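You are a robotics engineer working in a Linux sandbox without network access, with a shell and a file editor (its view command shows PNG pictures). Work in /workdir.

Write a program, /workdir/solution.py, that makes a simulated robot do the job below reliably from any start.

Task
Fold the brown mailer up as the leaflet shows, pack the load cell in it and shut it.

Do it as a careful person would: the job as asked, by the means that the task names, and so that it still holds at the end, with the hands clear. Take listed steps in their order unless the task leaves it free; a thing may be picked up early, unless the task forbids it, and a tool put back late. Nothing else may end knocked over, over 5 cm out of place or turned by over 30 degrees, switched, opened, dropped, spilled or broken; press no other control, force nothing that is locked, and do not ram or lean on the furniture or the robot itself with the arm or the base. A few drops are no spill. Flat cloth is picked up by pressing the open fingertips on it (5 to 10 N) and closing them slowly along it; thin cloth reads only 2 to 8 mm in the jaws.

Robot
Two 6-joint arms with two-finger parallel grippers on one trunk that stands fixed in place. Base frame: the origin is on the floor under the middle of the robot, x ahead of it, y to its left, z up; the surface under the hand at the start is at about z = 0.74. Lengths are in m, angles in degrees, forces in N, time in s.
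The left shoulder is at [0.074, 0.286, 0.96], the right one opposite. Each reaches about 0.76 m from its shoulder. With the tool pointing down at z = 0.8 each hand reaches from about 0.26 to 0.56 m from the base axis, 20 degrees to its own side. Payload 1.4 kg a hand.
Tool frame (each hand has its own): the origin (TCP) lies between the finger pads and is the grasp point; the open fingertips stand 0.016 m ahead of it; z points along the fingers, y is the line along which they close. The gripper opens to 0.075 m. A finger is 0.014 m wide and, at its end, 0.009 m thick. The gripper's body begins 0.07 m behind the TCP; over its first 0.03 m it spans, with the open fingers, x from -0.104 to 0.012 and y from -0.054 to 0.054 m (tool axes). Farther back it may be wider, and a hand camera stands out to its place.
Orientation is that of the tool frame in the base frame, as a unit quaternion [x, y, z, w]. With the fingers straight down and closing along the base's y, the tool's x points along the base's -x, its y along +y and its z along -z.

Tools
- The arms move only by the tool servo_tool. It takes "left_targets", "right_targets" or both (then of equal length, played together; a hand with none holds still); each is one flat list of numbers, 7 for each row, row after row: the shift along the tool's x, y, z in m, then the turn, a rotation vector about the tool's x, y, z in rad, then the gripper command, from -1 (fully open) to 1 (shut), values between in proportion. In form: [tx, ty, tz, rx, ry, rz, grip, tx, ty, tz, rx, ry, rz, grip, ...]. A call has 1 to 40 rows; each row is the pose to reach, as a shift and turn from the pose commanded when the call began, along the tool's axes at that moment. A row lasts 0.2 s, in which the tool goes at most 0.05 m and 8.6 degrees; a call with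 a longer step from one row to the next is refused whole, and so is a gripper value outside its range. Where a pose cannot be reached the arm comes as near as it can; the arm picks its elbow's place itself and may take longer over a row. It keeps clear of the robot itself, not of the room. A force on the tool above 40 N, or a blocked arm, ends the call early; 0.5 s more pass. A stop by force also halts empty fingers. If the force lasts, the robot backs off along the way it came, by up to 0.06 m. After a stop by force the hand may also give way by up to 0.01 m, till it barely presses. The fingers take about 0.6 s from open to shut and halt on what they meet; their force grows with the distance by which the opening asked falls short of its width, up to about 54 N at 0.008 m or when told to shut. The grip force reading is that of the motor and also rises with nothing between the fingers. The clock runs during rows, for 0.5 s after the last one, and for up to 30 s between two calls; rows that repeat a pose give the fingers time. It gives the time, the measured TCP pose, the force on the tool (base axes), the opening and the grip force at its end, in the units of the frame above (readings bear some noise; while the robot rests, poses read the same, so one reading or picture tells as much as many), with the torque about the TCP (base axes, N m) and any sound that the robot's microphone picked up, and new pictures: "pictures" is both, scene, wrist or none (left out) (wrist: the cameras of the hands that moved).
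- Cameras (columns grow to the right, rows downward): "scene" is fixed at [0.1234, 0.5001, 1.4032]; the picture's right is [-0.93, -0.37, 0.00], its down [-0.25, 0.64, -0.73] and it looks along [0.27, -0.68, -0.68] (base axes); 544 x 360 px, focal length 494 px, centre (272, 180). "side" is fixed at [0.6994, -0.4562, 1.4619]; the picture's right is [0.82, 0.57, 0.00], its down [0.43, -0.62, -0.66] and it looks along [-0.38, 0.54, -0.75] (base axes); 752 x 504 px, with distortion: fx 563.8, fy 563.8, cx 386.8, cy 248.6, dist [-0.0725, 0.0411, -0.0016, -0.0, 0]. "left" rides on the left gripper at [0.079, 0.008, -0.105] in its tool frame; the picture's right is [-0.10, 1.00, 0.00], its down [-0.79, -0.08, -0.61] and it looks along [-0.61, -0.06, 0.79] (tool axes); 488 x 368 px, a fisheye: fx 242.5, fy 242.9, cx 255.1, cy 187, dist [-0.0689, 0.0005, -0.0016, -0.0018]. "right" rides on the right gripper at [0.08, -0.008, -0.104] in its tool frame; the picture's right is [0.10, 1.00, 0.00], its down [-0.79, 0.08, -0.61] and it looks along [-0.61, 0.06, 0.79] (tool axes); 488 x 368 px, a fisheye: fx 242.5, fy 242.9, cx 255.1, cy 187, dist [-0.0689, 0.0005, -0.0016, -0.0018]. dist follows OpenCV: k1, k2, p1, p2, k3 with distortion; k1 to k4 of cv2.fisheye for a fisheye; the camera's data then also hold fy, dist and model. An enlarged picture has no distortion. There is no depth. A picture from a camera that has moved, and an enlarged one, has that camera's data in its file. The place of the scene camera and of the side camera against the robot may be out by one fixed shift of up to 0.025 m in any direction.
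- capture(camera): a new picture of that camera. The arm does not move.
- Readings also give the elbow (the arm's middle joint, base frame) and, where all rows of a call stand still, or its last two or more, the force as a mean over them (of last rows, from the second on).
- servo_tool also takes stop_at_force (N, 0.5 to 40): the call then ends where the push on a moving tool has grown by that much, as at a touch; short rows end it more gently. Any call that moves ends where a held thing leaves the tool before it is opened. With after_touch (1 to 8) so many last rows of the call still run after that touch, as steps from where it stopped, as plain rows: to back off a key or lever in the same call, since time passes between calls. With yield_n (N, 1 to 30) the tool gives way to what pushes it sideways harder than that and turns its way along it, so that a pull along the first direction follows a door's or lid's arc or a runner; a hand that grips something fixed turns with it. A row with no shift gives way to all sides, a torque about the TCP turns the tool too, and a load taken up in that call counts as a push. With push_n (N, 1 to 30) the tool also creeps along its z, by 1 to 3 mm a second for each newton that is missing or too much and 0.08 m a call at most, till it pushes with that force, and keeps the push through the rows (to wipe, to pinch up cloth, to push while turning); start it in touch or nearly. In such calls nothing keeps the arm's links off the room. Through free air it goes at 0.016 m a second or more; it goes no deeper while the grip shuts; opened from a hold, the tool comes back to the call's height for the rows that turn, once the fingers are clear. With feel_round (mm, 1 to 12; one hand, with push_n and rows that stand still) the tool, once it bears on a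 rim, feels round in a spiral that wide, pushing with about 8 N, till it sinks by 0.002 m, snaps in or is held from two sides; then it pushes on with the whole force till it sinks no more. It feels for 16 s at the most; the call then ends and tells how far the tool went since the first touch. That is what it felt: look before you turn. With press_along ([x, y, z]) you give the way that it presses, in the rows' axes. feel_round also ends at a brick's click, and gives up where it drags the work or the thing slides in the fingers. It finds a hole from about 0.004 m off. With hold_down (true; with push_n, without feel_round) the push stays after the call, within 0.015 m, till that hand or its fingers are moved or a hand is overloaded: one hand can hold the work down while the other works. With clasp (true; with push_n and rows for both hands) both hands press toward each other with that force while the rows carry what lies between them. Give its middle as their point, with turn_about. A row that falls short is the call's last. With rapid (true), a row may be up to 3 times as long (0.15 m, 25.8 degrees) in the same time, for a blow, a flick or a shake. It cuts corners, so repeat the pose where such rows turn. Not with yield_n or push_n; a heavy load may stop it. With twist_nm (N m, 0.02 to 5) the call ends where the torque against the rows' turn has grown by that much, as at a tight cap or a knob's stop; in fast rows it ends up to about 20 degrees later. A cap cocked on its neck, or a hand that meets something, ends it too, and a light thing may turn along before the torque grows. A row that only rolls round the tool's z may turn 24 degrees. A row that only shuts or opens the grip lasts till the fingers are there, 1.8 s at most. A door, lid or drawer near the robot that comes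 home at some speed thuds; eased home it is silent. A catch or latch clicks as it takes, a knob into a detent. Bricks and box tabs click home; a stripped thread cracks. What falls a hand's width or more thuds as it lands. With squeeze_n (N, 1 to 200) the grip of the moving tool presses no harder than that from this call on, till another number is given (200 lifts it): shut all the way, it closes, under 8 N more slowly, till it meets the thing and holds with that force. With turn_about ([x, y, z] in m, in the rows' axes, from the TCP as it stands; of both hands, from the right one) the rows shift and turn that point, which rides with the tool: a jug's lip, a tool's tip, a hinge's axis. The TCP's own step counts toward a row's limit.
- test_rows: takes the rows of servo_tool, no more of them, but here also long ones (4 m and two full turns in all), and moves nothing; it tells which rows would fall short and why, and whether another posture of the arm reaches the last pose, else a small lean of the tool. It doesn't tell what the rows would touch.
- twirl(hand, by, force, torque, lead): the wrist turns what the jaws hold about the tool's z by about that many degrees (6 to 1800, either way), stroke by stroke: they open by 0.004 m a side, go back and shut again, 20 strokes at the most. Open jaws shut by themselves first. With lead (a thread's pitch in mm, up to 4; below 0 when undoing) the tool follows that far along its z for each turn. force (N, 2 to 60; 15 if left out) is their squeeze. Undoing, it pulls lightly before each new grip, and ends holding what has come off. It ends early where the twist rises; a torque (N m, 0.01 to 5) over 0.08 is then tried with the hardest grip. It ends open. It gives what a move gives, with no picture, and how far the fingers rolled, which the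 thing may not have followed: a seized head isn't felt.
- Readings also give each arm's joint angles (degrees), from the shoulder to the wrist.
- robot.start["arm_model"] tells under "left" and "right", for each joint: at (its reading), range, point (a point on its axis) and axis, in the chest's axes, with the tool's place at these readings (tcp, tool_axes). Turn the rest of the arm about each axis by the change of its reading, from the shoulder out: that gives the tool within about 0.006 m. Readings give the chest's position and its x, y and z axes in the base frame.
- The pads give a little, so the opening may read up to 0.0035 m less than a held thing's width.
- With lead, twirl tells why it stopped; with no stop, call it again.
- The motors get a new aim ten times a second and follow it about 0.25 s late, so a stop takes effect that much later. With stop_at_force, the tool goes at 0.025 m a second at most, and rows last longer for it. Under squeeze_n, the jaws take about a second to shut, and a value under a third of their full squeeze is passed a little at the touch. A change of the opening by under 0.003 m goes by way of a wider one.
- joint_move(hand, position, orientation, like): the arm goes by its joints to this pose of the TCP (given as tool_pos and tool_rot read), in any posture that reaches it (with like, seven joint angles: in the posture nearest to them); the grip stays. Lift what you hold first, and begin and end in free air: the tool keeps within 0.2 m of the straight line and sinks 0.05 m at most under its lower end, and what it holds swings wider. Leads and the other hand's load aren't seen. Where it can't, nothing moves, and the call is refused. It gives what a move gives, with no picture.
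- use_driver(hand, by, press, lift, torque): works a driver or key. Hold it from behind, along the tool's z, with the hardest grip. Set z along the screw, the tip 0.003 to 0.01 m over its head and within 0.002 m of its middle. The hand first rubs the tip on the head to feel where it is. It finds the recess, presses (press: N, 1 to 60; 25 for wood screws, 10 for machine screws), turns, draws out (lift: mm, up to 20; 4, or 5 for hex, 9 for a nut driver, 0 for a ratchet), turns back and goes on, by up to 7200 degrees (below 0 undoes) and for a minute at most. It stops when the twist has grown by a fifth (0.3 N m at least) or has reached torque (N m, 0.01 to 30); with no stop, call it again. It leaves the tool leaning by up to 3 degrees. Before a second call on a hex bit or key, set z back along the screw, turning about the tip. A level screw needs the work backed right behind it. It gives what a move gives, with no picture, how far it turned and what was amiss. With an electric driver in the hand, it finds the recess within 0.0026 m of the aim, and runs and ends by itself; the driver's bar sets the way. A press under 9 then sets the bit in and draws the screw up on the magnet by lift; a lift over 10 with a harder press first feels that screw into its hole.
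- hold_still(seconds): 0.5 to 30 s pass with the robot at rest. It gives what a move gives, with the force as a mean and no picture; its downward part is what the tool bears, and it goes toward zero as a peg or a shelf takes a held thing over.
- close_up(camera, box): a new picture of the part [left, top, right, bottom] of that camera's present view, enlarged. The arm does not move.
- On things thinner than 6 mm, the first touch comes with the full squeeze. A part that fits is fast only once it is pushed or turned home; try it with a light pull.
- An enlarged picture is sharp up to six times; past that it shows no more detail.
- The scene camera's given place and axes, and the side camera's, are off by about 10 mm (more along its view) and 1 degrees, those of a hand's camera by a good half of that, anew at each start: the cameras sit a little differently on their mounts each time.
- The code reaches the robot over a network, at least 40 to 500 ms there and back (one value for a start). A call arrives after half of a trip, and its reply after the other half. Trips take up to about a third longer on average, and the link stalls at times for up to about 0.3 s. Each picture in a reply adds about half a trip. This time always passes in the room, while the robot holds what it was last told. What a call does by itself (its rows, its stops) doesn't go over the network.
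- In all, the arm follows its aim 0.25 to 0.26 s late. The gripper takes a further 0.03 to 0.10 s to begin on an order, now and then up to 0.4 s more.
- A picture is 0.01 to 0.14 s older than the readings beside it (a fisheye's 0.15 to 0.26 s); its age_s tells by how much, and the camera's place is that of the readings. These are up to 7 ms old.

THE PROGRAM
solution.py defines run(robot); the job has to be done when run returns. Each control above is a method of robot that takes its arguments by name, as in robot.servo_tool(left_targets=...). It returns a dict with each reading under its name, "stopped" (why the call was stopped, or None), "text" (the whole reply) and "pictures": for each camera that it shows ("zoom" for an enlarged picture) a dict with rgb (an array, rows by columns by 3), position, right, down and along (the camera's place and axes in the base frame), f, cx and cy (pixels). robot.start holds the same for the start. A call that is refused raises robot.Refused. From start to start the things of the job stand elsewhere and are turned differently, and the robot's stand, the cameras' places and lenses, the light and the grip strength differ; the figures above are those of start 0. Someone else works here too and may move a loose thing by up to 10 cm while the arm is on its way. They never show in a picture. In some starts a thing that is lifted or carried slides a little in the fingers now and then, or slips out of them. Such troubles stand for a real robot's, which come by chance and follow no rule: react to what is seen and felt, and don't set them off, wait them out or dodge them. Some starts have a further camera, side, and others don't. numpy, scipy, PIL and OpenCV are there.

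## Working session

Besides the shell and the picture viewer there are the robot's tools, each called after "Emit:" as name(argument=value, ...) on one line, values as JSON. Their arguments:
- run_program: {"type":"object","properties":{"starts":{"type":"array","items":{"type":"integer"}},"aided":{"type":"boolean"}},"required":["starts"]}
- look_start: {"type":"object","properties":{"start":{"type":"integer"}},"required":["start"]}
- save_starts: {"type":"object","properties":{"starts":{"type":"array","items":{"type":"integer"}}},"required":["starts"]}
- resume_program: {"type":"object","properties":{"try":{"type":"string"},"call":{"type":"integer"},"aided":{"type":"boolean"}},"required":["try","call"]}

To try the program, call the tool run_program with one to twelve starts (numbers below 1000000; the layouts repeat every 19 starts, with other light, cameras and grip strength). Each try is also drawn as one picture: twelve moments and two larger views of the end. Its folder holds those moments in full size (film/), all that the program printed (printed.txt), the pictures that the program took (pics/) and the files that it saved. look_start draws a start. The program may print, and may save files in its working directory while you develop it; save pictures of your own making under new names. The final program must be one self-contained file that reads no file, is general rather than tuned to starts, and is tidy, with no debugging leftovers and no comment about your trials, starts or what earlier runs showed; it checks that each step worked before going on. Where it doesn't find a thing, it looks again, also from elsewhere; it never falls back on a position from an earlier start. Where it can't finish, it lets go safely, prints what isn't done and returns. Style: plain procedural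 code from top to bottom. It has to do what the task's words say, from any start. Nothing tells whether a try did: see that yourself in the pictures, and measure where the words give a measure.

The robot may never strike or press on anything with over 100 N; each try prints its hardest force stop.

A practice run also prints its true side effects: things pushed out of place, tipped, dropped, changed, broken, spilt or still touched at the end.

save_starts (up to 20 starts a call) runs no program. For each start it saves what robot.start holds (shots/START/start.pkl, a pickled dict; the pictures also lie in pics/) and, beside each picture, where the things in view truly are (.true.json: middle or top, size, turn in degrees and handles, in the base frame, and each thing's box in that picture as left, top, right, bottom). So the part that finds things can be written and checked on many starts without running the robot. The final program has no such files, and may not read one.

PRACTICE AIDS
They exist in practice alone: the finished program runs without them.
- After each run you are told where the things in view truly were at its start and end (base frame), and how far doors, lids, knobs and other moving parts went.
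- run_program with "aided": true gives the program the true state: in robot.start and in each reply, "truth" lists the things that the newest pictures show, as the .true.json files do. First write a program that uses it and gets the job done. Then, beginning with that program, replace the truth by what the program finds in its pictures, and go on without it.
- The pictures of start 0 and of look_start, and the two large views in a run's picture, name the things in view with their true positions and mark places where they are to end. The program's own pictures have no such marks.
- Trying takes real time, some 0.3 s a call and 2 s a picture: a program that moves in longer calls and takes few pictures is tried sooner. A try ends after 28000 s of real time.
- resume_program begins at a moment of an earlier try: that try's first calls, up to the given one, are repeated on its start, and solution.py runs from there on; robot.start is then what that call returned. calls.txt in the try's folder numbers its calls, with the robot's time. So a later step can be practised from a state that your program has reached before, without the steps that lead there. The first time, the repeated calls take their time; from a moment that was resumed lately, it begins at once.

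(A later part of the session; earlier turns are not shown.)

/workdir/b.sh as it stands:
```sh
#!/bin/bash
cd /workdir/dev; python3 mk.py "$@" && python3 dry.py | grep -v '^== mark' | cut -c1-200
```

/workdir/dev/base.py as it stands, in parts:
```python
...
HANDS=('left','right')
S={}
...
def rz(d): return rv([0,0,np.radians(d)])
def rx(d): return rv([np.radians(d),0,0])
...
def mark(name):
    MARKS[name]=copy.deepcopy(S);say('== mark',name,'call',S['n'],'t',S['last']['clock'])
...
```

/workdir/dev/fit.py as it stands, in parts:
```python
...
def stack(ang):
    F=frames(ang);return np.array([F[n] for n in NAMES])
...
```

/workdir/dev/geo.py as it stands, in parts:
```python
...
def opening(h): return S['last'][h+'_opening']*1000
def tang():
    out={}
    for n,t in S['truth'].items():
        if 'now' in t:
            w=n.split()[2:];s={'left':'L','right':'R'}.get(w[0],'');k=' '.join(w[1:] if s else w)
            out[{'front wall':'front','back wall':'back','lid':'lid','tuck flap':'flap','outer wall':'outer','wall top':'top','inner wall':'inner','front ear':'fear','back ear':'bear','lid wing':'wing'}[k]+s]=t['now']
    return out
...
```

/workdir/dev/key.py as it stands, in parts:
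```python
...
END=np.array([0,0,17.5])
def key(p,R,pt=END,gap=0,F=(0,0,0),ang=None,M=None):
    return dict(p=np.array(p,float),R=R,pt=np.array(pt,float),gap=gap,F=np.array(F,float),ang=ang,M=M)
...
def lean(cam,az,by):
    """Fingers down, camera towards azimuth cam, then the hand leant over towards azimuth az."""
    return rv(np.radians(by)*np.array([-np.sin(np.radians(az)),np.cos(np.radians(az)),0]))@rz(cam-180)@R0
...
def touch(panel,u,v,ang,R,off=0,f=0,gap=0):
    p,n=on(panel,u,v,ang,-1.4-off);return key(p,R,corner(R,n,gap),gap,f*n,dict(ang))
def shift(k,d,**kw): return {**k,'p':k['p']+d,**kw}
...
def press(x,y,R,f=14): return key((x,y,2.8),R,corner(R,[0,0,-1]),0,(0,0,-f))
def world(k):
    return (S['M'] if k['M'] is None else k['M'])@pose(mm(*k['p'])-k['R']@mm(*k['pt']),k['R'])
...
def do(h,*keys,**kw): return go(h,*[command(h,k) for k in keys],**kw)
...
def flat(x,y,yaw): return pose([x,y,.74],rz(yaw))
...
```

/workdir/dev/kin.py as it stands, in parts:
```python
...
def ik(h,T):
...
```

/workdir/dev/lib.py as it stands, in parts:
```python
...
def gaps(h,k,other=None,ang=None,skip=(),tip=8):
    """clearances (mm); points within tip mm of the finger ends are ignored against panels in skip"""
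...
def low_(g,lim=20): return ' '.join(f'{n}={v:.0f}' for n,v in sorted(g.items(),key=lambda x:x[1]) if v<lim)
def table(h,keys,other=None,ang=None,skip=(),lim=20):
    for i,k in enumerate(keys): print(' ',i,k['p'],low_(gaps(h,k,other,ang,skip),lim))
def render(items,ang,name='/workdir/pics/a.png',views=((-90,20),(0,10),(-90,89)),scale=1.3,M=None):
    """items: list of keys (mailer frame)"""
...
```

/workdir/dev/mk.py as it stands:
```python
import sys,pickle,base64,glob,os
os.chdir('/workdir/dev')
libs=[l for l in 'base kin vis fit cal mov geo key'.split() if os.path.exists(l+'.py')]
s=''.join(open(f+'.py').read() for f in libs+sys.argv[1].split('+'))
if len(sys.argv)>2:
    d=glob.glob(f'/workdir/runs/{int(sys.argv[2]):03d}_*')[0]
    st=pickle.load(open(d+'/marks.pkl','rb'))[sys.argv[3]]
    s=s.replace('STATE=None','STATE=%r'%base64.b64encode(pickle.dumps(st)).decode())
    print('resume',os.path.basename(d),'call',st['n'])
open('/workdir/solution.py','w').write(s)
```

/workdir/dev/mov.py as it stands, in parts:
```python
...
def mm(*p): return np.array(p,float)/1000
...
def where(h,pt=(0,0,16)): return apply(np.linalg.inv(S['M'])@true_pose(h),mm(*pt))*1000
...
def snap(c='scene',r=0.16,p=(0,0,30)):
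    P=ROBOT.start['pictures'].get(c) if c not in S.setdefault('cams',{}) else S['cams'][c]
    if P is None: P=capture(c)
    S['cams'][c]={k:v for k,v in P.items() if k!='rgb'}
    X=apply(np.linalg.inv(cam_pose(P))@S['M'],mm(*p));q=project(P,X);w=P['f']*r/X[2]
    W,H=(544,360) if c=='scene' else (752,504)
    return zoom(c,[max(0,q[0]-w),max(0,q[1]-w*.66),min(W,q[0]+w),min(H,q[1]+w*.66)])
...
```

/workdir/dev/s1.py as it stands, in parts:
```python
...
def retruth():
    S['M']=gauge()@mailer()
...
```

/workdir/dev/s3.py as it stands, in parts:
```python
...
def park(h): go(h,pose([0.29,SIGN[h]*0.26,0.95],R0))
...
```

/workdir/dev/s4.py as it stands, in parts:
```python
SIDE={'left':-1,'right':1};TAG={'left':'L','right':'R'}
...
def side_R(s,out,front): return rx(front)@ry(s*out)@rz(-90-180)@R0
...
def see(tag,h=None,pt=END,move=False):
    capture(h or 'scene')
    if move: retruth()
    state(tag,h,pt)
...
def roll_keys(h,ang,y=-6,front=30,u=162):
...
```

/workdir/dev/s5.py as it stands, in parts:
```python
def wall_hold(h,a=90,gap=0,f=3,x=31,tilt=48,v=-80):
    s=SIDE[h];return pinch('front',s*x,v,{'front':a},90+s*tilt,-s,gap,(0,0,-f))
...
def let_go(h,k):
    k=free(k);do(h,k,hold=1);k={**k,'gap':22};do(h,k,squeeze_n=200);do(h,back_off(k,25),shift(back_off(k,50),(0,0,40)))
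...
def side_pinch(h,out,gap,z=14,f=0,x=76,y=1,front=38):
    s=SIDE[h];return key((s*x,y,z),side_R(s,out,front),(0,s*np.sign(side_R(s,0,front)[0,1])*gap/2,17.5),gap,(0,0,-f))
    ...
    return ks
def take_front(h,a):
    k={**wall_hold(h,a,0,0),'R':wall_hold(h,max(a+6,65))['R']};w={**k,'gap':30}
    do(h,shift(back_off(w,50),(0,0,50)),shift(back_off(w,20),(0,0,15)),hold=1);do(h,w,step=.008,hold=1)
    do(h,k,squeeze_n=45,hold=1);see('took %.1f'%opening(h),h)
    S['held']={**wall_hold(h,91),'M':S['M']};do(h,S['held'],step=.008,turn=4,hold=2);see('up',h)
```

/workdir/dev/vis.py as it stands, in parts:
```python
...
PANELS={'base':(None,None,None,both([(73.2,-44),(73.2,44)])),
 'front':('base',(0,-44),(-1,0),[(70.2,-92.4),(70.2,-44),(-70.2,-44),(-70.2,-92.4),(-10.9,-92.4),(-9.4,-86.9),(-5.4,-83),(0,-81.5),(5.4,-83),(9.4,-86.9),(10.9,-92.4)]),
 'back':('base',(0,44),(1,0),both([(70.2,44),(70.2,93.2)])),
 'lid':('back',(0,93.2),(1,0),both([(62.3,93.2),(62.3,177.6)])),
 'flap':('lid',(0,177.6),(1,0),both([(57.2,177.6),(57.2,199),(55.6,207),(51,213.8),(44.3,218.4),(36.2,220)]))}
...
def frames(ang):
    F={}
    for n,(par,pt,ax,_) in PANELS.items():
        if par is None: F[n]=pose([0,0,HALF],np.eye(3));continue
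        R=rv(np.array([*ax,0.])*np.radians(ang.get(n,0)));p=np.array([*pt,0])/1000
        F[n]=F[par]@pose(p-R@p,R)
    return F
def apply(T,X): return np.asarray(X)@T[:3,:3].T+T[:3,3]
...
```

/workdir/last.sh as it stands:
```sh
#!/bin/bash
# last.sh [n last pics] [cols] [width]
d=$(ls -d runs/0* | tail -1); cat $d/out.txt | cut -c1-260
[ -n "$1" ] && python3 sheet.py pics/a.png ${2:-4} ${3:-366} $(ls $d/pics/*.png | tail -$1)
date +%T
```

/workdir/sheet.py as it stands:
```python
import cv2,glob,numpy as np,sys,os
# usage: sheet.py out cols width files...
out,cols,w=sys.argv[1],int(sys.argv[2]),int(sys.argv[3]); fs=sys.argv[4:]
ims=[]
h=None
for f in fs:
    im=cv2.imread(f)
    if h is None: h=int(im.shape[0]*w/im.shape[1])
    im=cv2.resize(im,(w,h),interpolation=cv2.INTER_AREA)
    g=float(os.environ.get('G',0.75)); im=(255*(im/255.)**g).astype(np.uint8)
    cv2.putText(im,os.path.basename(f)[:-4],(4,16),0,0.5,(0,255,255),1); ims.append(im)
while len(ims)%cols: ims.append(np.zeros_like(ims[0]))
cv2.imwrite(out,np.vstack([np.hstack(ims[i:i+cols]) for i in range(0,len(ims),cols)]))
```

Emit:
resume_program(try="049_start10", call=167, aided=true)

```text
start 10: the program ran to its end; ended at 327 s after 21 calls; force stops 0; side effects: cell box front is still touched; cell box left side is still touched; cell box left inner is still touched; picture: runs/051_start10/film.png
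truly, at the start (base frame, m): brown mailer middle [0.4, 0.043, 0.741], turned -73.0 degrees; load cell middle [0.547, -0.141, 0.758], turned 27.0 degrees; brown mailer inside top [0.404, 0.044, 0.743], turned -73.0 degrees; brown mailer left front ear middle [0.31, 0.108, 0.741], turned to -0.0 degrees (shut 90.0, open 0.0); red cable nut middle [0.435, -0.377, 0.897], turned -90.0 degrees; brown mailer left outer wall middle [0.371, 0.137, 0.741], turned to -0.0 degrees (shut 90.0, open 0.0); cable bushing middle [0.435, -0.377, 0.881], turned -90.0 degrees; brown mailer left wall top middle [0.363, 0.163, 0.741], turned to -0.0 degrees (shut 90.0, open 0.0); brown mailer front wall middle [0.335, 0.023, 0.741], turned to 0.0 degrees (shut 90.0, open 0.0); blue head plate middle [0.435, -0.377, 0.869], turned -90.0 degrees; brown mailer left inner wall middle [0.355, 0.189, 0.741], turned to -0.0 degrees (shut 90.0, open 0.0); rubber middle [0.435, -0.377, 0.855], turned -90.0 degrees; neck disc middle [0.435, -0.377, 0.842], turned -90.0 degrees; brown mailer left back ear middle [0.438, 0.148, 0.741], turned to 0.0 degrees (shut 90.0, open 0.0); rubber middle [0.435, -0.377, 0.83], turned -90.0 degrees; brown mailer back wall middle [0.466, 0.064, 0.741], turned to -0.0 degrees (shut 90.0, open 0.0)
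truly, at the end (base frame, m): brown mailer middle [0.458, 0.098, 0.742], turned -85.0 degrees; load cell middle [0.552, -0.114, 0.758], turned 19.0 degrees; brown mailer left outer wall middle [0.452, 0.171, 0.766], turned to 90.0 degrees (shut 90.0, open 0.0); brown mailer left front ear middle [0.426, 0.166, 0.765], turned to 89.4 degrees (shut 90.0, open 0.0); brown mailer left wall top middle [0.452, 0.168, 0.791], turned to 74.2 degrees (shut 90.0, open 0.0); brown mailer right front ear middle [0.437, 0.024, 0.765], turned to 82.8 degrees (shut 90.0, open 0.0); brown mailer front wall middle [0.413, 0.095, 0.766], turned to 88.9 degrees (shut 90.0, open 0.0); brown mailer right outer wall middle [0.465, 0.006, 0.758], turned to 40.9 degrees (shut 90.0, open 0.0); brown mailer right back ear middle [0.493, 0.029, 0.767], turned to 85.3 degrees (shut 90.0, open 0.0); brown mailer right wall top middle [0.467, -0.015, 0.776], turned to 1.2 degrees (shut 90.0, open 0.0); brown mailer back wall middle [0.505, 0.102, 0.766], turned to 81.0 degrees (shut 90.0, open 0.0); brown mailer left lid wing middle [0.508, 0.181, 0.832], turned to 0.7 degrees (shut 90.0, open 0.0); brown mailer right inner wall middle [0.468, -0.034, 0.794], turned to 1.3 degrees (shut 90.0, open 0.0); brown mailer lid middle [0.514, 0.103, 0.832], turned to 2.6 degrees (shut 90.0, open 0.0); brown mailer right lid wing middle [0.52, 0.024, 0.832], turned to 0.1 degrees (shut 90.0, open 0.0); brown mailer tuck flap middle [0.521, 0.103, 0.895], turned to 1.4 degrees (shut 90.0, open 0.0)
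truly, parts that move: brown mailer left front ear turns from 90 (shut) to 0 (open) degrees: -0 at the start, -0 to 89.7 on the way, 89.4 at the end; brown mailer left outer wall turns from 90 (shut) to 0 (open) degrees: -0 at the start, -0 to 90.3 on the way, 90 at the end; brown mailer left wall top turns from 90 (shut) to 0 (open) degrees: -0 at the start, -0 to 74.5 on the way, 74.2 at the end; brown mailer front wall turns from 90 (shut) to 0 (open) degrees: 0 at the start, 0 to 88.9 on the way, 88.9 at the end; brown mailer left inner wall turns from 90 (shut) to 0 (open) degrees: -0 at the start, -0 to 106.1 on the way, 106.1 at the end; brown mailer left back ear turns from 90 (shut) to 0 (open) degrees: 0 at the start, 0 to 89.5 on the way, 89.5 at the end; brown mailer back wall turns from 90 (shut) to 0 (open) degrees: -0 at the start, -0 to 88.6 on the way, 81 at the end; brown mailer tuck flap turns from 90 (shut) to 0 (open) degrees: 6.1 at the start, 1.4 to 6.1 on the way, 1.4 at the end
```

```bash
cd /workdir; ./last.sh 4
```

```text
free t 305.5 r [115.8  47.3 161.6] F [ 0.7 -0.4  1. ] | outerL=89.8 topL=74.4 front=55.9 innerL=105.9 back=88.0 outerR=41.2 | [0.456, 0.095, 0.742] -87.0 0
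took 2.3 t 311.4 r [ 31.8 -61.5  33. ] F [-0.8  0.3 -0.8] | outerL=90.1 topL=74.3 front=63.8 innerL=106.0 back=87.3 outerR=41.1 | [0.457, 0.096, 0.742] -86.0 0
up t 314.2 r [ 31.7 -43.7  35.1] F [ 0.4 -0.4 -2.1] | outerL=89.9 topL=74.2 front=88.2 innerL=106.1 back=83.4 outerR=40.9 | [0.458, 0.098, 0.742] -85.0 0
== mark ready call 176 t 314.2
pressed 4 8.7 t 316.0 l [-73.   -1.7  13.7] F [ 0.3 -1.1 -2.7] | outerL=90.1 topL=74.2 front=88.5 innerL=106.1 back=82.8 outerR=40.9 | [0.458, 0.098, 0.742] -85.0 0
pressed 8 8.7 t 317.8 l [-73.1  -2.4  13.4] F [ 0.3 -1.1 -6.8] | outerL=90.2 topL=74.2 front=88.6 innerL=106.1 back=82.3 outerR=40.9 | [0.458, 0.098, 0.742] -85.0 0
pressed 12 8.7 t 319.6 l [-73.8  -3.8  12.6] F [  0.3  -1.1 -10.9] | outerL=90.2 topL=74.2 front=88.7 innerL=106.1 back=82.0 outerR=40.9 | [0.458, 0.098, 0.742] -85.0 0
pressed 16 8.7 t 321.4 l [-74.8  -5.   11.6] F [  0.3  -1.2 -14.9] | outerL=90.3 topL=74.2 front=88.7 innerL=106.1 back=81.8 outerR=40.9 | [0.458, 0.098, 0.742] -85.0 0
pressed 20 8.7 t 323.2 l [-76.6  -7.9   9.7] F [  0.3  -1.4 -18.7] | outerL=90.3 topL=74.2 front=88.7 innerL=106.1 back=81.7 outerR=40.9 | [0.458, 0.098, 0.742] -85.0 0
eased t 326.6 l [-72.3  -1.7  14. ] F [ 0.3 -0.8 -1. ] | outerL=90.0 topL=74.2 front=88.9 innerL=106.1 back=81.0 outerR=40.9 | [0.458, 0.098, 0.742] -85.0 0
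== mark oneside call 188 t 326.6
== mark end call 188 t 326.6
10:54:32
```

```bash
cd /workdir/dev; cat > e17.py <<'E'
def main():
    S['only']='outerL topL innerL front back outerR topR innerR'.split()
    h='left';retruth()
    s=SIDE[h];p=where(h);p[0]=s*69.7
    P=lambda out,f=0:key(p,side_R(s,out,38),END,0,(0,0,-f))
    do(h,P(0,5),step=.01,hold=2,squeeze_n=12)
    for a in (4,8,12,16):
        do(h,P(-a,5),turn=2,hold=2);see('rolled %d %.1f'%(a,opening(h)),h)
    do(h,P(0,2),turn=3,hold=2);see('eased',h);mark('oneside')
E
cd ..; ./b.sh s1+s3+s4+s5+e17 51 ready
```

```text
resume 051_start10 call 176
DRY 179 {'hands': 2}
DRY 180 {'hands': -11}
```

Emit:
resume_program(try="051_start10", call=176, aided=true)

```text
start 10: the program ran to its end; ended at 325 s after 11 calls; force stops 0; side effects: cell box front is still touched; cell box left side is still touched; cell box left inner is still touched; picture: runs/052_start10/film.png
truly, at the start (base frame, m): brown mailer middle [0.4, 0.043, 0.741], turned -73.0 degrees; load cell middle [0.547, -0.141, 0.758], turned 27.0 degrees; brown mailer inside top [0.404, 0.044, 0.743], turned -73.0 degrees; brown mailer left front ear middle [0.31, 0.108, 0.741], turned to -0.0 degrees (shut 90.0, open 0.0); red cable nut middle [0.435, -0.377, 0.897], turned -90.0 degrees; brown mailer left outer wall middle [0.371, 0.137, 0.741], turned to -0.0 degrees (shut 90.0, open 0.0); cable bushing middle [0.435, -0.377, 0.881], turned -90.0 degrees; brown mailer left wall top middle [0.363, 0.163, 0.741], turned to -0.0 degrees (shut 90.0, open 0.0); brown mailer front wall middle [0.335, 0.023, 0.741], turned to 0.0 degrees (shut 90.0, open 0.0); blue head plate middle [0.435, -0.377, 0.869], turned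 -90.0 degrees; brown mailer left inner wall middle [0.355, 0.189, 0.741], turned to -0.0 degrees (shut 90.0, open 0.0); rubber middle [0.435, -0.377, 0.855], turned -90.0 degrees; neck disc middle [0.435, -0.377, 0.842], turned -90.0 degrees; brown mailer left back ear middle [0.438, 0.148, 0.741], turned to 0.0 degrees (shut 90.0, open 0.0); rubber middle [0.435, -0.377, 0.83], turned -90.0 degrees; brown mailer back wall middle [0.466, 0.064, 0.741], turned to -0.0 degrees (shut 90.0, open 0.0)
truly, at the end (base frame, m): brown mailer middle [0.457, 0.096, 0.742], turned -85.0 degrees; load cell middle [0.552, -0.114, 0.758], turned 19.0 degrees; brown mailer left front ear middle [0.425, 0.163, 0.765], turned to 89.3 degrees (shut 90.0, open 0.0); brown mailer left outer wall middle [0.451, 0.169, 0.766], turned to 89.5 degrees (shut 90.0, open 0.0); brown mailer left wall top middle [0.451, 0.166, 0.791], turned to 81.4 degrees (shut 90.0, open 0.0); brown mailer right front ear middle [0.437, 0.021, 0.765], turned to 82.3 degrees (shut 90.0, open 0.0); brown mailer front wall middle [0.413, 0.092, 0.766], turned to 88.4 degrees (shut 90.0, open 0.0); brown mailer right outer wall middle [0.465, 0.004, 0.758], turned to 40.9 degrees (shut 90.0, open 0.0); brown mailer right back ear middle [0.492, 0.027, 0.767], turned to 85.3 degrees (shut 90.0, open 0.0); brown mailer right wall top middle [0.467, -0.017, 0.776], turned to 1.2 degrees (shut 90.0, open 0.0); brown mailer back wall middle [0.504, 0.1, 0.766], turned to 82.7 degrees (shut 90.0, open 0.0); brown mailer left lid wing middle [0.504, 0.179, 0.833], turned to 0.7 degrees (shut 90.0, open 0.0); brown mailer right inner wall middle [0.469, -0.036, 0.795], turned to 1.3 degrees (shut 90.0, open 0.0);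 brown mailer right lid wing middle [0.518, 0.021, 0.833], turned to 0.1 degrees (shut 90.0, open 0.0); brown mailer lid middle [0.511, 0.1, 0.832], turned to 2.6 degrees (shut 90.0, open 0.0); brown mailer tuck flap middle [0.516, 0.101, 0.895], turned to 1.4 degrees (shut 90.0, open 0.0)
truly, parts that move: brown mailer left front ear turns from 90 (shut) to 0 (open) degrees: -0 at the start, -0 to 90 on the way, 89.3 at the end; brown mailer left outer wall turns from 90 (shut) to 0 (open) degrees: -0 at the start, -0 to 90.5 on the way, 89.5 at the end; brown mailer left wall top turns from 90 (shut) to 0 (open) degrees: -0 at the start, -0 to 81.4 on the way, 81.4 at the end; brown mailer front wall turns from 90 (shut) to 0 (open) degrees: 0 at the start, 0 to 88.4 on the way, 88.4 at the end; brown mailer left inner wall turns from 90 (shut) to 0 (open) degrees: -0 at the start, -0 to 106.3 on the way, 98.8 at the end; brown mailer left back ear turns from 90 (shut) to 0 (open) degrees: 0 at the start, 0 to 89.5 on the way, 89.4 at the end; brown mailer back wall turns from 90 (shut) to 0 (open) degrees: -0 at the start, -0 to 88.6 on the way, 82.7 at the end; brown mailer tuck flap turns from 90 (shut) to 0 (open) degrees: 6.1 at the start, 1.4 to 6.1 on the way, 1.4 at the end
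```

```bash
cd /workdir; ./last.sh 4
```

```text
rolled 4 9.3 t 317.6 l [-70.2  -3.3  14.5] F [-0.6 -0.1 -4.8] | outerL=90.5 topL=76.5 front=88.4 innerL=103.9 back=82.7 outerR=40.9 | [0.457, 0.097, 0.742] -84.0 0
!! heard click
rolled 8 13.0 t 319.2 l [-67.7  -2.2  14. ] F [-0.8 -0.3 -4.1] | outerL=90.5 topL=79.7 front=88.3 innerL=103.9 back=82.7 outerR=40.9 | [0.459, 0.093, 0.742] -84.0 0
rolled 12 16.1 t 320.9 l [-69.5  -2.5  13.6] F [-0.6 -0.3 -4. ] | outerL=90.5 topL=80.0 front=88.3 innerL=100.4 back=82.7 outerR=40.9 | [0.459, 0.093, 0.742] -84.0 0
rolled 16 19.0 t 322.4 l [-70.7  -2.7  13.4] F [-0.8 -0.8 -3.5] | outerL=90.5 topL=80.3 front=88.3 innerL=100.2 back=82.7 outerR=40.9 | [0.459, 0.093, 0.742] -84.0 0
eased t 324.8 l [-69.4  -4.5   9.9] F [-0.9 -2.   1.9] | outerL=89.5 topL=81.4 front=88.4 innerL=98.8 back=82.7 outerR=40.9 | [0.457, 0.096, 0.742] -85.0 0
== mark oneside call 187 t 324.8
== mark end call 187 t 324.8
10:56:53
```

```bash
cd /workdir/dev; cat >> s5.py <<'E'
def tuck_side(h,ks):
    P=lambda *a,**k:side_pinch(h,*a,**k)
    do(h,*ks[4:9],step=.008,hold=1);see('over',h)
    do(h,P(28,46,13,2,front=32,y=-3),P(15,42,13,2,front=35,y=-1),P(5,38,14,1),step=.008,turn=4,hold=2);see('down %.1f'%opening(h),h)
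    do(h,P(0,13,14,0,76),step=.004,hold=1);do(h,P(0,0,14,0,69.7),hold=1,squeeze_n=10);see('shut %.1f'%opening(h),h)
def seat(h):
    s=SIDE[h];p=where(h);p[0]=s*69.7
    P=lambda out,f=0:key(p,side_R(s,out,38),END,0,(0,0,-f))
    do(h,P(0,5),step=.01,hold=1,squeeze_n=12)
    for a in (7,10,13):
        r=do(h,P(-a,5),turn=2,hold=2);see('rolled %d %.1f'%(a,opening(h)),h)
        if 'heard' in r: break
    do(h,P(0,3),turn=3,hold=1);return P(0,3)
def off_side(h):
    k=side_pinch(h,0,0,14,0,69.7);do(h,k,hold=1);k=side_pinch(h,0,26,14,0,82.7);do(h,k,squeeze_n=200);do(h,shift(k,(0,-10,50)),step=.015);do(h,shift(k,(SIDE[h]*40,-30,100)))
E
cat > e17.py <<'E'
def main():
    S['only']='outerL topL innerL front back outerR topR innerR fearR bearR'.split()
    retruth();do('left',side_pinch('left',0,0,14,3,69.7),squeeze_n=30,hold=1)
    let_go('right',S['held']);see('free','right',move=True)
    h='right';A=tang();ks=roll_keys(h,A);k=touch('innerR',162,-6,{**A,'topR':1,'innerR':1},ks[1]['R'],14)
    do(h,shift(k,(40,0,90)),shift(k,(40,0,10)),k);do(h,*ks[2:4],step=.015)
    tuck_side(h,ks);seat(h);off_side(h);off_side('left');see('tray','left',move=True);mark('tray');park('left');park('right');snap('scene',.15);snap('side',.15)
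E
cd ..; ./b.sh s1+s3+s4+s5+e17 52 oneside
```

```text
resume 052_start10 call 187
DRY 195 {'hands': 4}
DRY 196 {'hands': 4}
DRY 197 {'hands': 6}
DRY 198 {'hands': -19}
DRY 199 {'hands': -29}
DRY 200 {'hands': -38}
DRY 201 {'hands': 4}
DRY 202 {'hands': 4}
DRY 203 {'hands': 4}
```

Emit:
resume_program(try="052_start10", call=187, aided=true)

```text
start 10: the program ran to its end; ended at 351 s after 17 calls; force stops 0; side effects: cell box right side is still touched; cell box right inner is still touched; cell box left side is still touched; cell box left inner is still touched; picture: runs/053_start10/film.png
truly, at the start (base frame, m): brown mailer middle [0.4, 0.043, 0.741], turned -73.0 degrees; load cell middle [0.547, -0.141, 0.758], turned 27.0 degrees; brown mailer inside top [0.404, 0.044, 0.743], turned -73.0 degrees; brown mailer left front ear middle [0.31, 0.108, 0.741], turned to -0.0 degrees (shut 90.0, open 0.0); red cable nut middle [0.435, -0.377, 0.897], turned -90.0 degrees; brown mailer left outer wall middle [0.371, 0.137, 0.741], turned to -0.0 degrees (shut 90.0, open 0.0); cable bushing middle [0.435, -0.377, 0.881], turned -90.0 degrees; brown mailer left wall top middle [0.363, 0.163, 0.741], turned to -0.0 degrees (shut 90.0, open 0.0); brown mailer front wall middle [0.335, 0.023, 0.741], turned to 0.0 degrees (shut 90.0, open 0.0); blue head plate middle [0.435, -0.377, 0.869], turned -90.0 degrees; brown mailer left inner wall middle [0.355, 0.189, 0.741], turned to -0.0 degrees (shut 90.0, open 0.0); rubber middle [0.435, -0.377, 0.855], turned -90.0 degrees; neck disc middle [0.435, -0.377, 0.842], turned -90.0 degrees; brown mailer left back ear middle [0.438, 0.148, 0.741], turned to 0.0 degrees (shut 90.0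, open 0.0); rubber middle [0.435, -0.377, 0.83], turned -90.0 degrees; brown mailer back wall middle [0.466, 0.064, 0.741], turned to -0.0 degrees (shut 90.0, open 0.0)
truly, at the end (base frame, m): brown mailer middle [0.459, 0.098, 0.743], turned -85.0 degrees; load cell middle [0.552, -0.114, 0.758], turned 19.0 degrees; brown mailer right outer wall middle [0.466, 0.026, 0.769], turned to 90.5 degrees (shut 90.0, open 0.0); brown mailer left outer wall middle [0.453, 0.172, 0.767], turned to 89.9 degrees (shut 90.0, open 0.0); brown mailer right inner wall middle [0.465, 0.032, 0.771], turned to 109.9 degrees (shut 90.0, open 0.0); brown mailer left inner wall middle [0.454, 0.165, 0.768], turned to 98.9 degrees (shut 90.0, open 0.0); brown mailer left front ear middle [0.424, 0.166, 0.769], turned to 89.4 degrees (shut 90.0, open 0.0); brown mailer right wall top middle [0.466, 0.03, 0.794], turned to 70.2 degrees (shut 90.0, open 0.0); brown mailer left wall top middle [0.454, 0.169, 0.792], turned to 81.6 degrees (shut 90.0, open 0.0); brown mailer right back ear middle [0.494, 0.032, 0.769], turned to 90.0 degrees (shut 90.0, open 0.0); brown mailer left back ear middle [0.482, 0.171, 0.767], turned to 89.4 degrees (shut 90.0, open 0.0); brown mailer front wall middle [0.411, 0.095, 0.767], turned to 79.3 degrees (shut 90.0, open 0.0); brown mailer back wall middle [0.506, 0.103, 0.767], turned to 82.5 degrees (shut 90.0, open 0.0); brown mailer right lid wing middle [0.521, 0.025, 0.834], turned to 0.1 degrees (shut 90.0, open 0.0); brown mailer left lid wing middle [0.507, 0.183, 0.832], turned to 0.7 degrees (shut 90.0, open 0.0); brown mailer lid middle [0.514, 0.104, 0.833], turned to 2.5 degrees (shut 90.0, open 0.0)
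truly, parts that move: brown mailer left front ear turns from 90 (shut) to 0 (open) degrees: -0 at the start, -0 to 90 on the way, 89.4 at the end; brown mailer left outer wall turns from 90 (shut) to 0 (open) degrees: -0 at the start, -0 to 90.5 on the way, 89.9 at the end; brown mailer left wall top turns from 90 (shut) to 0 (open) degrees: -0 at the start, -0 to 81.8 on the way, 81.6 at the end; brown mailer front wall turns from 90 (shut) to 0 (open) degrees: 0 at the start, 0 to 88.6 on the way, 79.3 at the end; brown mailer left inner wall turns from 90 (shut) to 0 (open) degrees: -0 at the start, -0 to 98.9 on the way, 98.9 at the end; brown mailer left back ear turns from 90 (shut) to 0 (open) degrees: 0 at the start, 0 to 89.4 on the way, 89.4 at the end; brown mailer back wall turns from 90 (shut) to 0 (open) degrees: -0 at the start, -0 to 83.4 on the way, 82.5 at the end; brown mailer right front ear turns from 90 (shut) to 0 (open) degrees: 82 at the start, 79.8 to 90 on the way, 90 at the end
```

```bash
cd /workdir; ./last.sh 6 3 480
```

```text
free t 329.4 r [ 67.7 -47.7 105.9] F [ 0.7 -0.1  1.4] | outerL=89.6 topL=81.7 front=87.7 innerL=98.7 back=82.7 outerR=40.9 fearR=81.4 bearR=85.3 | [0.458, 0.095, 0.742] -86.0 0
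over t 340.4 r [62.7  3.6 21.7] F [-0.4  1.1 -4.3] | outerL=89.5 topL=81.7 front=79.4 innerL=98.8 back=82.6 outerR=89.9 fearR=89.4 bearR=89.4 topR=85.7 innerR=46.8 | [0.459, 0.099, 0.742] -85.0 0
down 38.0 t 343.6 r [53.8 -5.2 13.8] F [ 0.4  1.  -1.3] | outerL=89.5 topL=81.7 front=79.4 innerL=98.8 back=82.5 outerR=88.7 fearR=89.0 bearR=89.1 topR=86.6 innerR=57.4 | [0.459, 0.098, 0.742] -85.0 0
STOP stopped in row 4 (right hand): the held thing left the tool; the commanded pose is now the measured one
shut 8.7 t 347.6 r [70.1  0.2 14.2] F [ 0.1  0.5 -0.4] | outerL=89.5 topL=81.7 front=79.3 innerL=98.8 back=82.5 outerR=90.1 fearR=89.5 bearR=89.5 topR=69.8 innerR=110.3 | [0.459, 0.098, 0.742] -84.0 1
!! right hand out of reach, approached as far as the arm can row 4 (row 4: the arm would meet the other arm; short by 0.003 m and 3.0 degrees)
!! the right forearm leant on something, up to 6 N 
  File "solution.py", line 33, in run
  File "solution.py", line 683, in main
  File "solution.py", line 672, in seat
  File "solution.py", line 431, in do
  File "solution.py", line 89, in go
  File "solution.py", line 77, in play
    if any('reach' in k for k in r): raise RuntimeError('short')
RuntimeError: short
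== mark end call 204 t 350.8
10:59:57
```

```bash
cd /workdir/dev; cat > a14.py <<'E'
exec(open('/workdir/dev/lib.py').read());[exec(open(f+'.py').read(),globals()) for f in('s3','s4','s5')]
import itertools
S['dq']={h:np.zeros(6) for h in HANDS}
A={'front':80,'back':86,'lid':3,'bearL':88,'fearL':88,'outerL':90,'topL':90,'innerL':90,'outerR':90,'fearR':89,'bearR':89,'topR':90,'innerR':90}
res=[]
for cam,out,front,x,y in itertools.product((0,25,-25),(15,25,35),(15,25,35),(-10,-25),(-5,8)):
    w={}
    for M in (flat(.43,.03,-90),flat(.43,.15,-90)):
        S['M']=M;k={**press(x,y,side_R(-1,out,front)@rz(cam)),'ang':A}
        if ik('left',world(k))[1]<3: w['reach']=-9;break
        g=gaps('left',k,side_pinch('right',-12,12,14,0,76),skip=('base',),tip=14);g['base']+=12;g['tipz']=99;g['reach']*=2;g['hands']-=10
        for n,v in g.items():w[n]=min(w.get(n,99),v)
    res.append((min(w.values()),cam,out,front,x,y,w))
res.sort(key=lambda r:-r[0])
for r in res[:8]:print('  %.0f'%r[0],r[1:6],low_(r[6],r[0]+20))
E
python3 a14.py
```

```text
  -1 (0, 35, 35, -25, -5) innerL=-1 topL=-1 wingL=-1 lid=-1 outerL=-1 fearL=-1 hands=2 front=7 flap=7 bearL=14 table=19
  -1 (0, 35, 15, -25, 8) wingL=-1 lid=-1 topL=-1 back=-1 outerL=-1 innerL=-1 flap=0 bearL=2 fearL=7 hands=8
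  -1 (0, 35, 15, -25, -5) lid=-1 wingL=-1 topL=-1 flap=-1 outerL=-1 innerL=-1 back=1 fearL=1 bearL=4 hands=7
  -1 (0, 35, 25, -25, 8) lid=-1 topL=-1 flap=-1 wingL=-1 outerL=-1 innerL=-1 back=-0 fearL=0 bearL=6 hands=7
  -1 (0, 35, 35, -25, 8) lid=-1 innerL=-1 topL=-1 wingL=-1 outerL=-1 fearL=-1 flap=-1 hands=6 bearL=8 back=9 front=16 table=19
  -1 (0, 35, 25, -25, -5) lid=-1 flap=-1 topL=-1 wingL=-1 outerL=-1 innerL=-1 fearL=-1 hands=7 back=9 bearL=9 front=18
  -1 (-25, 35, 35, -25, -5) topL=-1 fearL=-1 innerL=-1 wingL=-1 outerL=-1 lid=-1 bearL=-1 flap=4 front=6 hands=11 back=15
  -1 (-25, 35, 35, -25, 8) topL=-1 wingL=-1 innerL=-1 outerL=-1 fearL=-1 lid=-1 bearL=-1 back=3 flap=4 hands=10 front=17
```

```bash
cd /workdir/dev; python3 - <<'E'
s=open('s5.py').read()
s=s.replace("def take_front(h,a):\n    k={**wall_hold(h,a,0,0),","def take_front(h,a,v=-80):\n    k={**wall_hold(h,a,0,0,v=v),").replace("S['held']={**wall_hold(h,91),","S['held']={**wall_hold(h,91,v=v),")
open('s5.py','w').write(s)
s=open('e17.py').read()
s=s.replace("retruth();do('left',side_pinch('left',0,0,14,3,69.7),squeeze_n=30,hold=1)\n    let_go('right',S['held']);see('free','right',move=True)",
"retruth();let_go('right',S['held']);do('right',key((170,-40,140),side_R(1,40,20)));off_side('left');see('free','left',move=True);take_front('left',tang()['front'],-83)")
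s=s.replace("off_side('left');see('tray'","let_go('left',S['held']);see('tray'")
open('e17.py','w').write(s)
E
cd ..; ./b.sh s1+s3+s4+s5+e17 52 oneside
```

```text
resume 052_start10 call 187
DRY 207 {'hands': 2}
DRY 208 {'hands': -8}
```

Emit:
resume_program(try="052_start10", call=187, aided=true)

```text
start 10: the program ran to its end; ended at 382 s after 42 calls; force stops 0; side effects: none; picture: runs/054_start10/film.png
truly, at the start (base frame, m): brown mailer middle [0.4, 0.043, 0.741], turned -73.0 degrees; load cell middle [0.547, -0.141, 0.758], turned 27.0 degrees; brown mailer inside top [0.404, 0.044, 0.743], turned -73.0 degrees; brown mailer left front ear middle [0.31, 0.108, 0.741], turned to -0.0 degrees (shut 90.0, open 0.0); red cable nut middle [0.435, -0.377, 0.897], turned -90.0 degrees; brown mailer left outer wall middle [0.371, 0.137, 0.741], turned to -0.0 degrees (shut 90.0, open 0.0); cable bushing middle [0.435, -0.377, 0.881], turned -90.0 degrees; brown mailer left wall top middle [0.363, 0.163, 0.741], turned to -0.0 degrees (shut 90.0, open 0.0); brown mailer front wall middle [0.335, 0.023, 0.741], turned to 0.0 degrees (shut 90.0, open 0.0); blue head plate middle [0.435, -0.377, 0.869], turned -90.0 degrees; brown mailer left inner wall middle [0.355, 0.189, 0.741], turned to -0.0 degrees (shut 90.0, open 0.0); rubber middle [0.435, -0.377, 0.855], turned -90.0 degrees; neck disc middle [0.435, -0.377, 0.842], turned -90.0 degrees; brown mailer left back ear middle [0.438, 0.148, 0.741], turned to 0.0 degrees (shut 90.0, open 0.0); rubber middle [0.435, -0.377, 0.83], turned -90.0 degrees; brown mailer back wall middle [0.466, 0.064, 0.741], turned to -0.0 degrees (shut 90.0, open 0.0)
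truly, at the end (base frame, m): brown mailer middle [0.464, 0.095, 0.741], turned -87.0 degrees; load cell middle [0.552, -0.114, 0.758], turned 19.0 degrees; brown mailer inside top [0.468, 0.095, 0.743], turned -87.0 degrees; red cable nut middle [0.435, -0.377, 0.897], turned -90.0 degrees; cable bushing middle [0.435, -0.377, 0.881], turned -90.0 degrees; blue head plate middle [0.435, -0.377, 0.869], turned -90.0 degrees; rubber middle [0.435, -0.377, 0.855], turned -90.0 degrees; neck disc middle [0.435, -0.377, 0.842], turned -90.0 degrees; rubber middle [0.435, -0.377, 0.83], turned -90.0 degrees; neck disc middle [0.435, -0.377, 0.817], turned -90.0 degrees; rubber middle [0.435, -0.377, 0.805], turned -90.0 degrees; neck disc middle [0.435, -0.377, 0.792], turned -90.0 degrees; rubber middle [0.435, -0.377, 0.78], turned -90.0 degrees; brown mailer left wall top middle [0.46, 0.165, 0.791], turned to 81.4 degrees (shut 90.0, open 0.0); brown mailer left front ear middle [0.434, 0.164, 0.765], turned to 89.3 degrees (shut 90.0, open 0.0); cracked rubber middle [0.465, -0.237, 0.748], turned -90.0 degrees
truly, parts that move: brown mailer left front ear turns from 90 (shut) to 0 (open) degrees: -0 at the start, -0 to 89.3 on the way, 89.3 at the end; brown mailer left outer wall turns from 90 (shut) to 0 (open) degrees: -0 at the start, -0 to 89.5 on the way, 89.4 at the end; brown mailer left wall top turns from 90 (shut) to 0 (open) degrees: -0 at the start, -0 to 81.9 on the way, 81.4 at the end; brown mailer front wall turns from 90 (shut) to 0 (open) degrees: 0 at the start, 0 to 88.6 on the way, 87.8 at the end; brown mailer left inner wall turns from 90 (shut) to 0 (open) degrees: -0 at the start, -0 to 97.6 on the way, 97.6 at the end; brown mailer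 left back ear turns from 90 (shut) to 0 (open) degrees: 0 at the start, 0 to 89.2 on the way, 89.2 at the end; brown mailer back wall turns from 90 (shut) to 0 (open) degrees: -0 at the start, -0 to 82.7 on the way, 82.7 at the end; brown mailer right front ear turns from 90 (shut) to 0 (open) degrees: 82.2 at the start, 79.7 to 90 on the way, 89.3 at the end
```

```bash
cd /workdir; ./last.sh 6 3 480
```

```text
free t 335.9 l [-109.7  -29.5  111.7] F [-1.  -2.4  3.3] | outerL=89.3 topL=81.4 front=78.6 innerL=97.6 back=82.7 outerR=40.8 fearR=79.7 bearR=85.3 | [0.458, 0.095, 0.741] -86.0 0
took 2.0 t 343.8 l [-31.3 -49.   42.7] F [ 0.6  0.3 -1.9] | outerL=89.4 topL=81.4 front=80.4 innerL=97.6 back=82.7 outerR=40.8 fearR=79.7 bearR=85.3 | [0.462, 0.094, 0.742] -87.0 1
up t 345.6 l [-30.8 -41.6  42.2] F [-0.  -0.2 -3.7] | outerL=89.4 topL=81.4 front=87.2 innerL=97.6 back=82.7 outerR=40.6 fearR=80.8 bearR=85.3 | [0.464, 0.092, 0.742] -87.0 0
over t 354.3 r [64.7  3.1 19.9] F [-0.8  1.2 -4.3] | outerL=89.4 topL=81.4 front=87.5 innerL=97.6 back=82.7 outerR=90.3 fearR=89.7 bearR=89.7 topR=92.6 innerR=36.7 | [0.464, 0.092, 0.741] -87.0 0
down 37.4 t 357.5 r [59.5 -3.1 14.3] F [-0.5  1.1 -1.9] | outerL=89.4 topL=81.4 front=87.5 innerL=97.6 back=82.7 outerR=89.7 fearR=89.4 bearR=89.3 topR=91.8 innerR=52.5 | [0.464, 0.092, 0.741] -87.0 0
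shut 9.5 t 360.3 r [72.  -0.7 14.3] F [-0.4  0.9 -0.9] | outerL=89.4 topL=81.4 front=87.8 innerL=97.6 back=82.7 outerR=89.9 fearR=89.4 bearR=89.4 topR=69.7 innerR=109.8 | [0.464, 0.094, 0.742] -87.0 0
rolled 7 11.1 t 364.0 r [70.7 -3.9 14.4] F [ 0.2  0.5 -5. ] | outerL=89.4 topL=81.4 front=87.8 innerL=97.6 back=82.7 outerR=90.5 fearR=90.0 bearR=90.1 topR=74.1 innerR=106.2 | [0.464, 0.096, 0.742] -88.0 1
!! heard click
rolled 10 14.0 t 365.6 r [71.9 -3.8 14. ] F [-0.   0.7 -5.1] | outerL=89.4 topL=81.4 front=87.9 innerL=97.6 back=82.7 outerR=90.5 fearR=90.0 bearR=90.1 topR=79.6 innerR=100.8 | [0.464, 0.096, 0.742] -88.0 1
tray t 375.6 l [-70.7 -52.7 109.5] F [-0.   0.6  0.4] | outerL=89.4 topL=81.4 front=87.8 innerL=97.6 back=82.7 outerR=89.4 fearR=89.3 bearR=89.3 topR=79.5 innerR=99.5 | [0.464, 0.095, 0.741] -87.0 0
== mark tray call 225 t 375.6
== mark end call 229 t 381.9
11:03:46
```

View /workdir/pics/a.png

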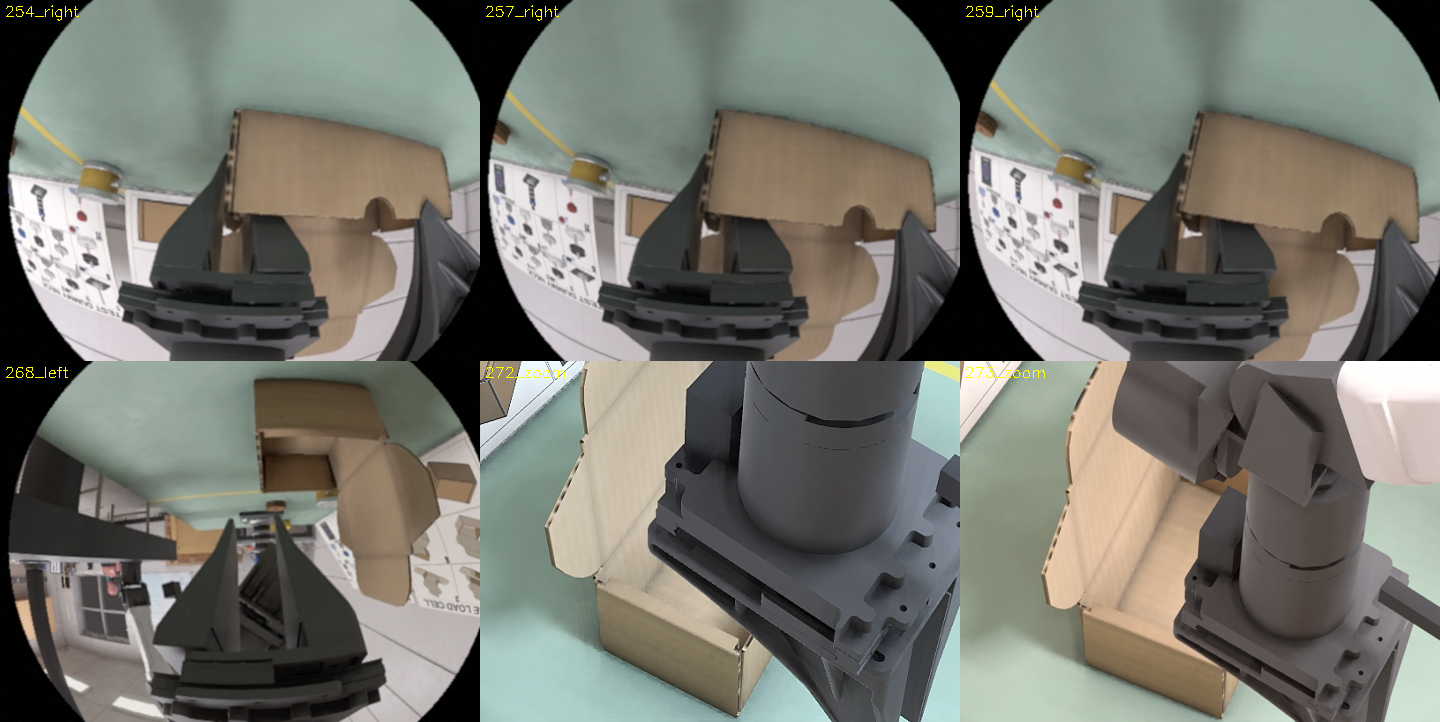

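```bash
cd /workdir/dev; cat > s6.py <<'E'
def unit(v): return np.array(v,float)/np.linalg.norm(v)
def hinge(name,ang,along):
    """Point on the hinge of a lid panel, the way the unbent panel points and the way it folds."""
    P=frames({**ang,name:0})[name];_,pt,ax,_=PANELS[name]
    p=(pt[0],along) if ax[0]==0 else (along,pt[1])
    return apply(P,mm(*p,0))*1000,P[:3,:3]@np.cross([*ax,0],[0,0,-1])*-1,P[:3,2]
def jaws(e,n,toward,tilt):
    """Fingers pointing against e and closing along n, leant (camera first) by tilt to the side toward."""
    t=np.cross(e,n);t*=np.sign(t@toward)
    z=-(e*np.cos(np.radians(tilt))+t*np.sin(np.radians(tilt)));return z,t
def wing_R(h,ang,tilt=22):
    s=SIDE[h];K,e,n=hinge('wing'+TAG[h],ang,0);up=np.cross(e,n);up*=np.sign(up[2])
    z=-(e*np.cos(np.radians(tilt))+up*np.sin(np.radians(tilt)));x=-(up+z*np.sin(np.radians(tilt)));x=unit(x)
    return np.stack([x,np.cross(z,x),z],1)
def curl(name,ang,along,R,steps,r=30):
    K,e,n=hinge(name,ang,along);side=np.sign(R[:,1]@n);ks=[]
    for a,gap,off,f in steps:
        c,s=np.cos(np.radians(a)),np.sin(np.radians(a));m=c*n-s*e;d=R.T@m
        pt=(7*np.tanh(8*d[0]),side*(gap/2+3.75+3.75*np.tanh(8*d[1]*side)),17.5)
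        ks.append(key(K+r*(c*e+s*n)-(1.4+off)*m,R,pt,gap,f*m,{**ang,name:a}))
    return ks
CURL=[(0,0,12,0),(10,0,0,1),(30,10,0,2),(50,30,0,2),(70,44,0,2),(90,44,0,2),(110,40,0,2),(130,32,0,2)]
def clamp(name,ang,along,R,gap,depth=22,back=0,F=(0,0,0),a=170):
    K,e,n=hinge(name,ang,along);side=np.sign(R[:,1]@n)
    return key(K-depth*e-(1.4+back)*n,R,(0,-side*gap/2,17.5),gap,F,{**ang,name:a})
def flat_hold(h,ang,gap=0,f=0):
    R=wing_R(h,ang);K,e,n=hinge('wing'+TAG[h],ang,130);return key(K-18*e,R,END,gap,(0,0,-f),dict(ang))
def cell_key(p,R,gap): return key(p,R,(0,0,2),gap)
E
cat > a14.py <<'E'
exec(open('/workdir/dev/lib.py').read());[exec(open(f+'.py').read(),globals()) for f in('s3','s4','s5','s6')]
S['dq']={h:np.zeros(6) for h in HANDS};S['M']=flat(.464,.09,-88)
A={'front':88,'back':84,'lid':6,**{n+t:90 for n in('bear','fear','outer','top','inner') for t in 'LR'}}
print(hinge('wingR',A,130),hinge('flap',A,0))
H=flat_hold('left',A);table('left',[H],skip=('lid','wingL'),lim=40)
R=wing_R('right',A);ks=curl('wingR',A,133,R,CURL)+[clamp('wingR',A,133,R,6)];table('right',ks,H,skip=('wingR',),lim=25)
H=ks[-1];A['wingR']=170
R=wing_R('left',A);ks=curl('wingL',A,133,R,CURL)+[clamp('wingL',A,133,R,6)];table('left',ks,H,skip=('wingL',),lim=25)
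A['wingL']=95
R=rx(10)@lean(180,180,30);ks=curl('flap',A,-15,R,CURL,32);table('left',ks,H,skip=('flap',),lim=25)
render([H,ks[-2]],ks[-2]['ang'])
E
python3 a14.py
```

```text
(array([62.3, 49.1, 87.1]), array([-1., -0., -0.]), array([ 0., -1., -0.])) (array([  0. ,  49.1, 134.7]), array([-0.,  0., -1.]), array([ 0., -1., -0.]))
  0 [-80.3  49.1  87.1] reach=-101 lid=-1 flap=-1 wingL=-1 topR=-1 outerR=-1 innerR=-1 bearR=-1 back=-1 wingR=1 outerL=28 topL=28 innerL=30 bearL=31 base=32 fearR=32 table=34 tipz=34
  0 [32.3 62.5 90.1] reach=-427 hands=-67 lid=-1 flap=-1 wingL=-0
  1 [32.5 45.3 90.1] reach=-403 hands=-64 lid=-1 flap=-1 wingL=-0
  2 [35.6 35.4 90.1] reach=-392 hands=-63 wingL=-0 lid=-0 flap=-0
  3 [41.9 27.1 90.1] reach=-385 hands=-65 lid=-1 flap=-1 wingL=0 outerL=23 topL=23
  4 [50.7 21.4 90.1] reach=-373 hands=-65 wingL=-1 lid=0 flap=0 outerL=15 topL=15 back=18 bearL=18 innerL=21 wingR=24
  5 [60.9 19.1 90.1] reach=-348 hands=-65 flap=-1 lid=-1 wingL=0 outerL=6 topL=6 wingR=8 bearL=9 back=9 innerL=12
  6 [71.2 20.5 90.1] reach=-326 hands=-65 outerL=-1 wingR=-1 flap=-0 lid=-0 bearL=-0 wingL=-0 topL=0 back=0 innerL=2 fearL=24 topR=25 innerR=25
  7 [80.5 25.3 90.1] reach=-313 hands=-62 outerL=-1 innerL=-1 back=-1 wingR=-1 bearL=-1 lid=-1 wingL=-1 flap=-1 topL=-1 fearL=24 outerR=25 topR=25
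  8 [84.3 50.5 90.1] reach=-313 hands=-60 wingR=-1 topL=-1 outerL=-1 innerL=-1 lid=-1 flap=-1 wingL=-1 back=-1 bearL=-0
  0 [-32.3  62.5  90.1] reach=-184 hands=-69 wingR=-1 lid=-1 flap=-1
  1 [-32.5  45.3  90.1] reach=-160 hands=-70 lid=-1 flap=-1 wingR=-1
  2 [-35.6  35.4  90.1] reach=-151 hands=-70 wingR=-1 lid=-0 flap=-0
  3 [-41.9  27.1  90.1] reach=-146 hands=-70 wingR=-1 lid=-1 flap=-1 outerR=23 topR=23
  4 [-50.7  21.4  90.1] reach=-138 hands=-68 wingR=-1 lid=0 flap=0 outerR=15 topR=15 back=18 bearR=18 innerR=21 wingL=24
  5 [-60.9  19.1  90.1] reach=-119 hands=-66 wingR=-1 flap=-1 lid=-1 outerR=6 topR=6 wingL=8 bearR=9 back=9 innerR=12
  6 [-71.2  20.5  90.1] reach=-101 hands=-63 outerR=-1 wingR=-1 wingL=-1 flap=-0 lid=-0 bearR=-0 topR=0 back=0 innerR=2 fearR=24 topL=25 innerL=25
  7 [-80.5  25.3  90.1] reach=-92 hands=-58 wingR=-1 outerR=-1 innerR=-1 back=-1 wingL=-1 bearR=-1 lid=-1 flap=-1 topR=-1 fearR=24 outerL=25 topL=25
  8 [-84.3  50.5  90.1] reach=-95 hands=-61 wingL=-1 topR=-1 outerR=-1 wingR=-1 innerR=-1 lid=-1 flap=-1 back=-1 bearR=-0
  0 [-15.   62.5 102.7] hands=-28 flap=-1 lid=-1 wingL=14
  1 [-15.  45. 103.] hands=-32 lid=-1 flap=0 wingL=14
  2 [-15.   34.4 106.3] hands=-38 flap=-1 lid=-1 wingL=15
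  3 [-15.   25.5 113.1] hands=-39 flap=-1 lid=9 wingL=19
  4 [-15.   19.6 122.5] hands=-37 flap=-1 lid=18 wingL=25
  5 [-15.   17.1 133.3] hands=-43 flap=-1 lid=11
  6 [-15.   18.6 144.4] hands=-33 lid=12 flap=18
  7 [-15.   23.7 154.2] hands=-27 lid=18 flap=25
```

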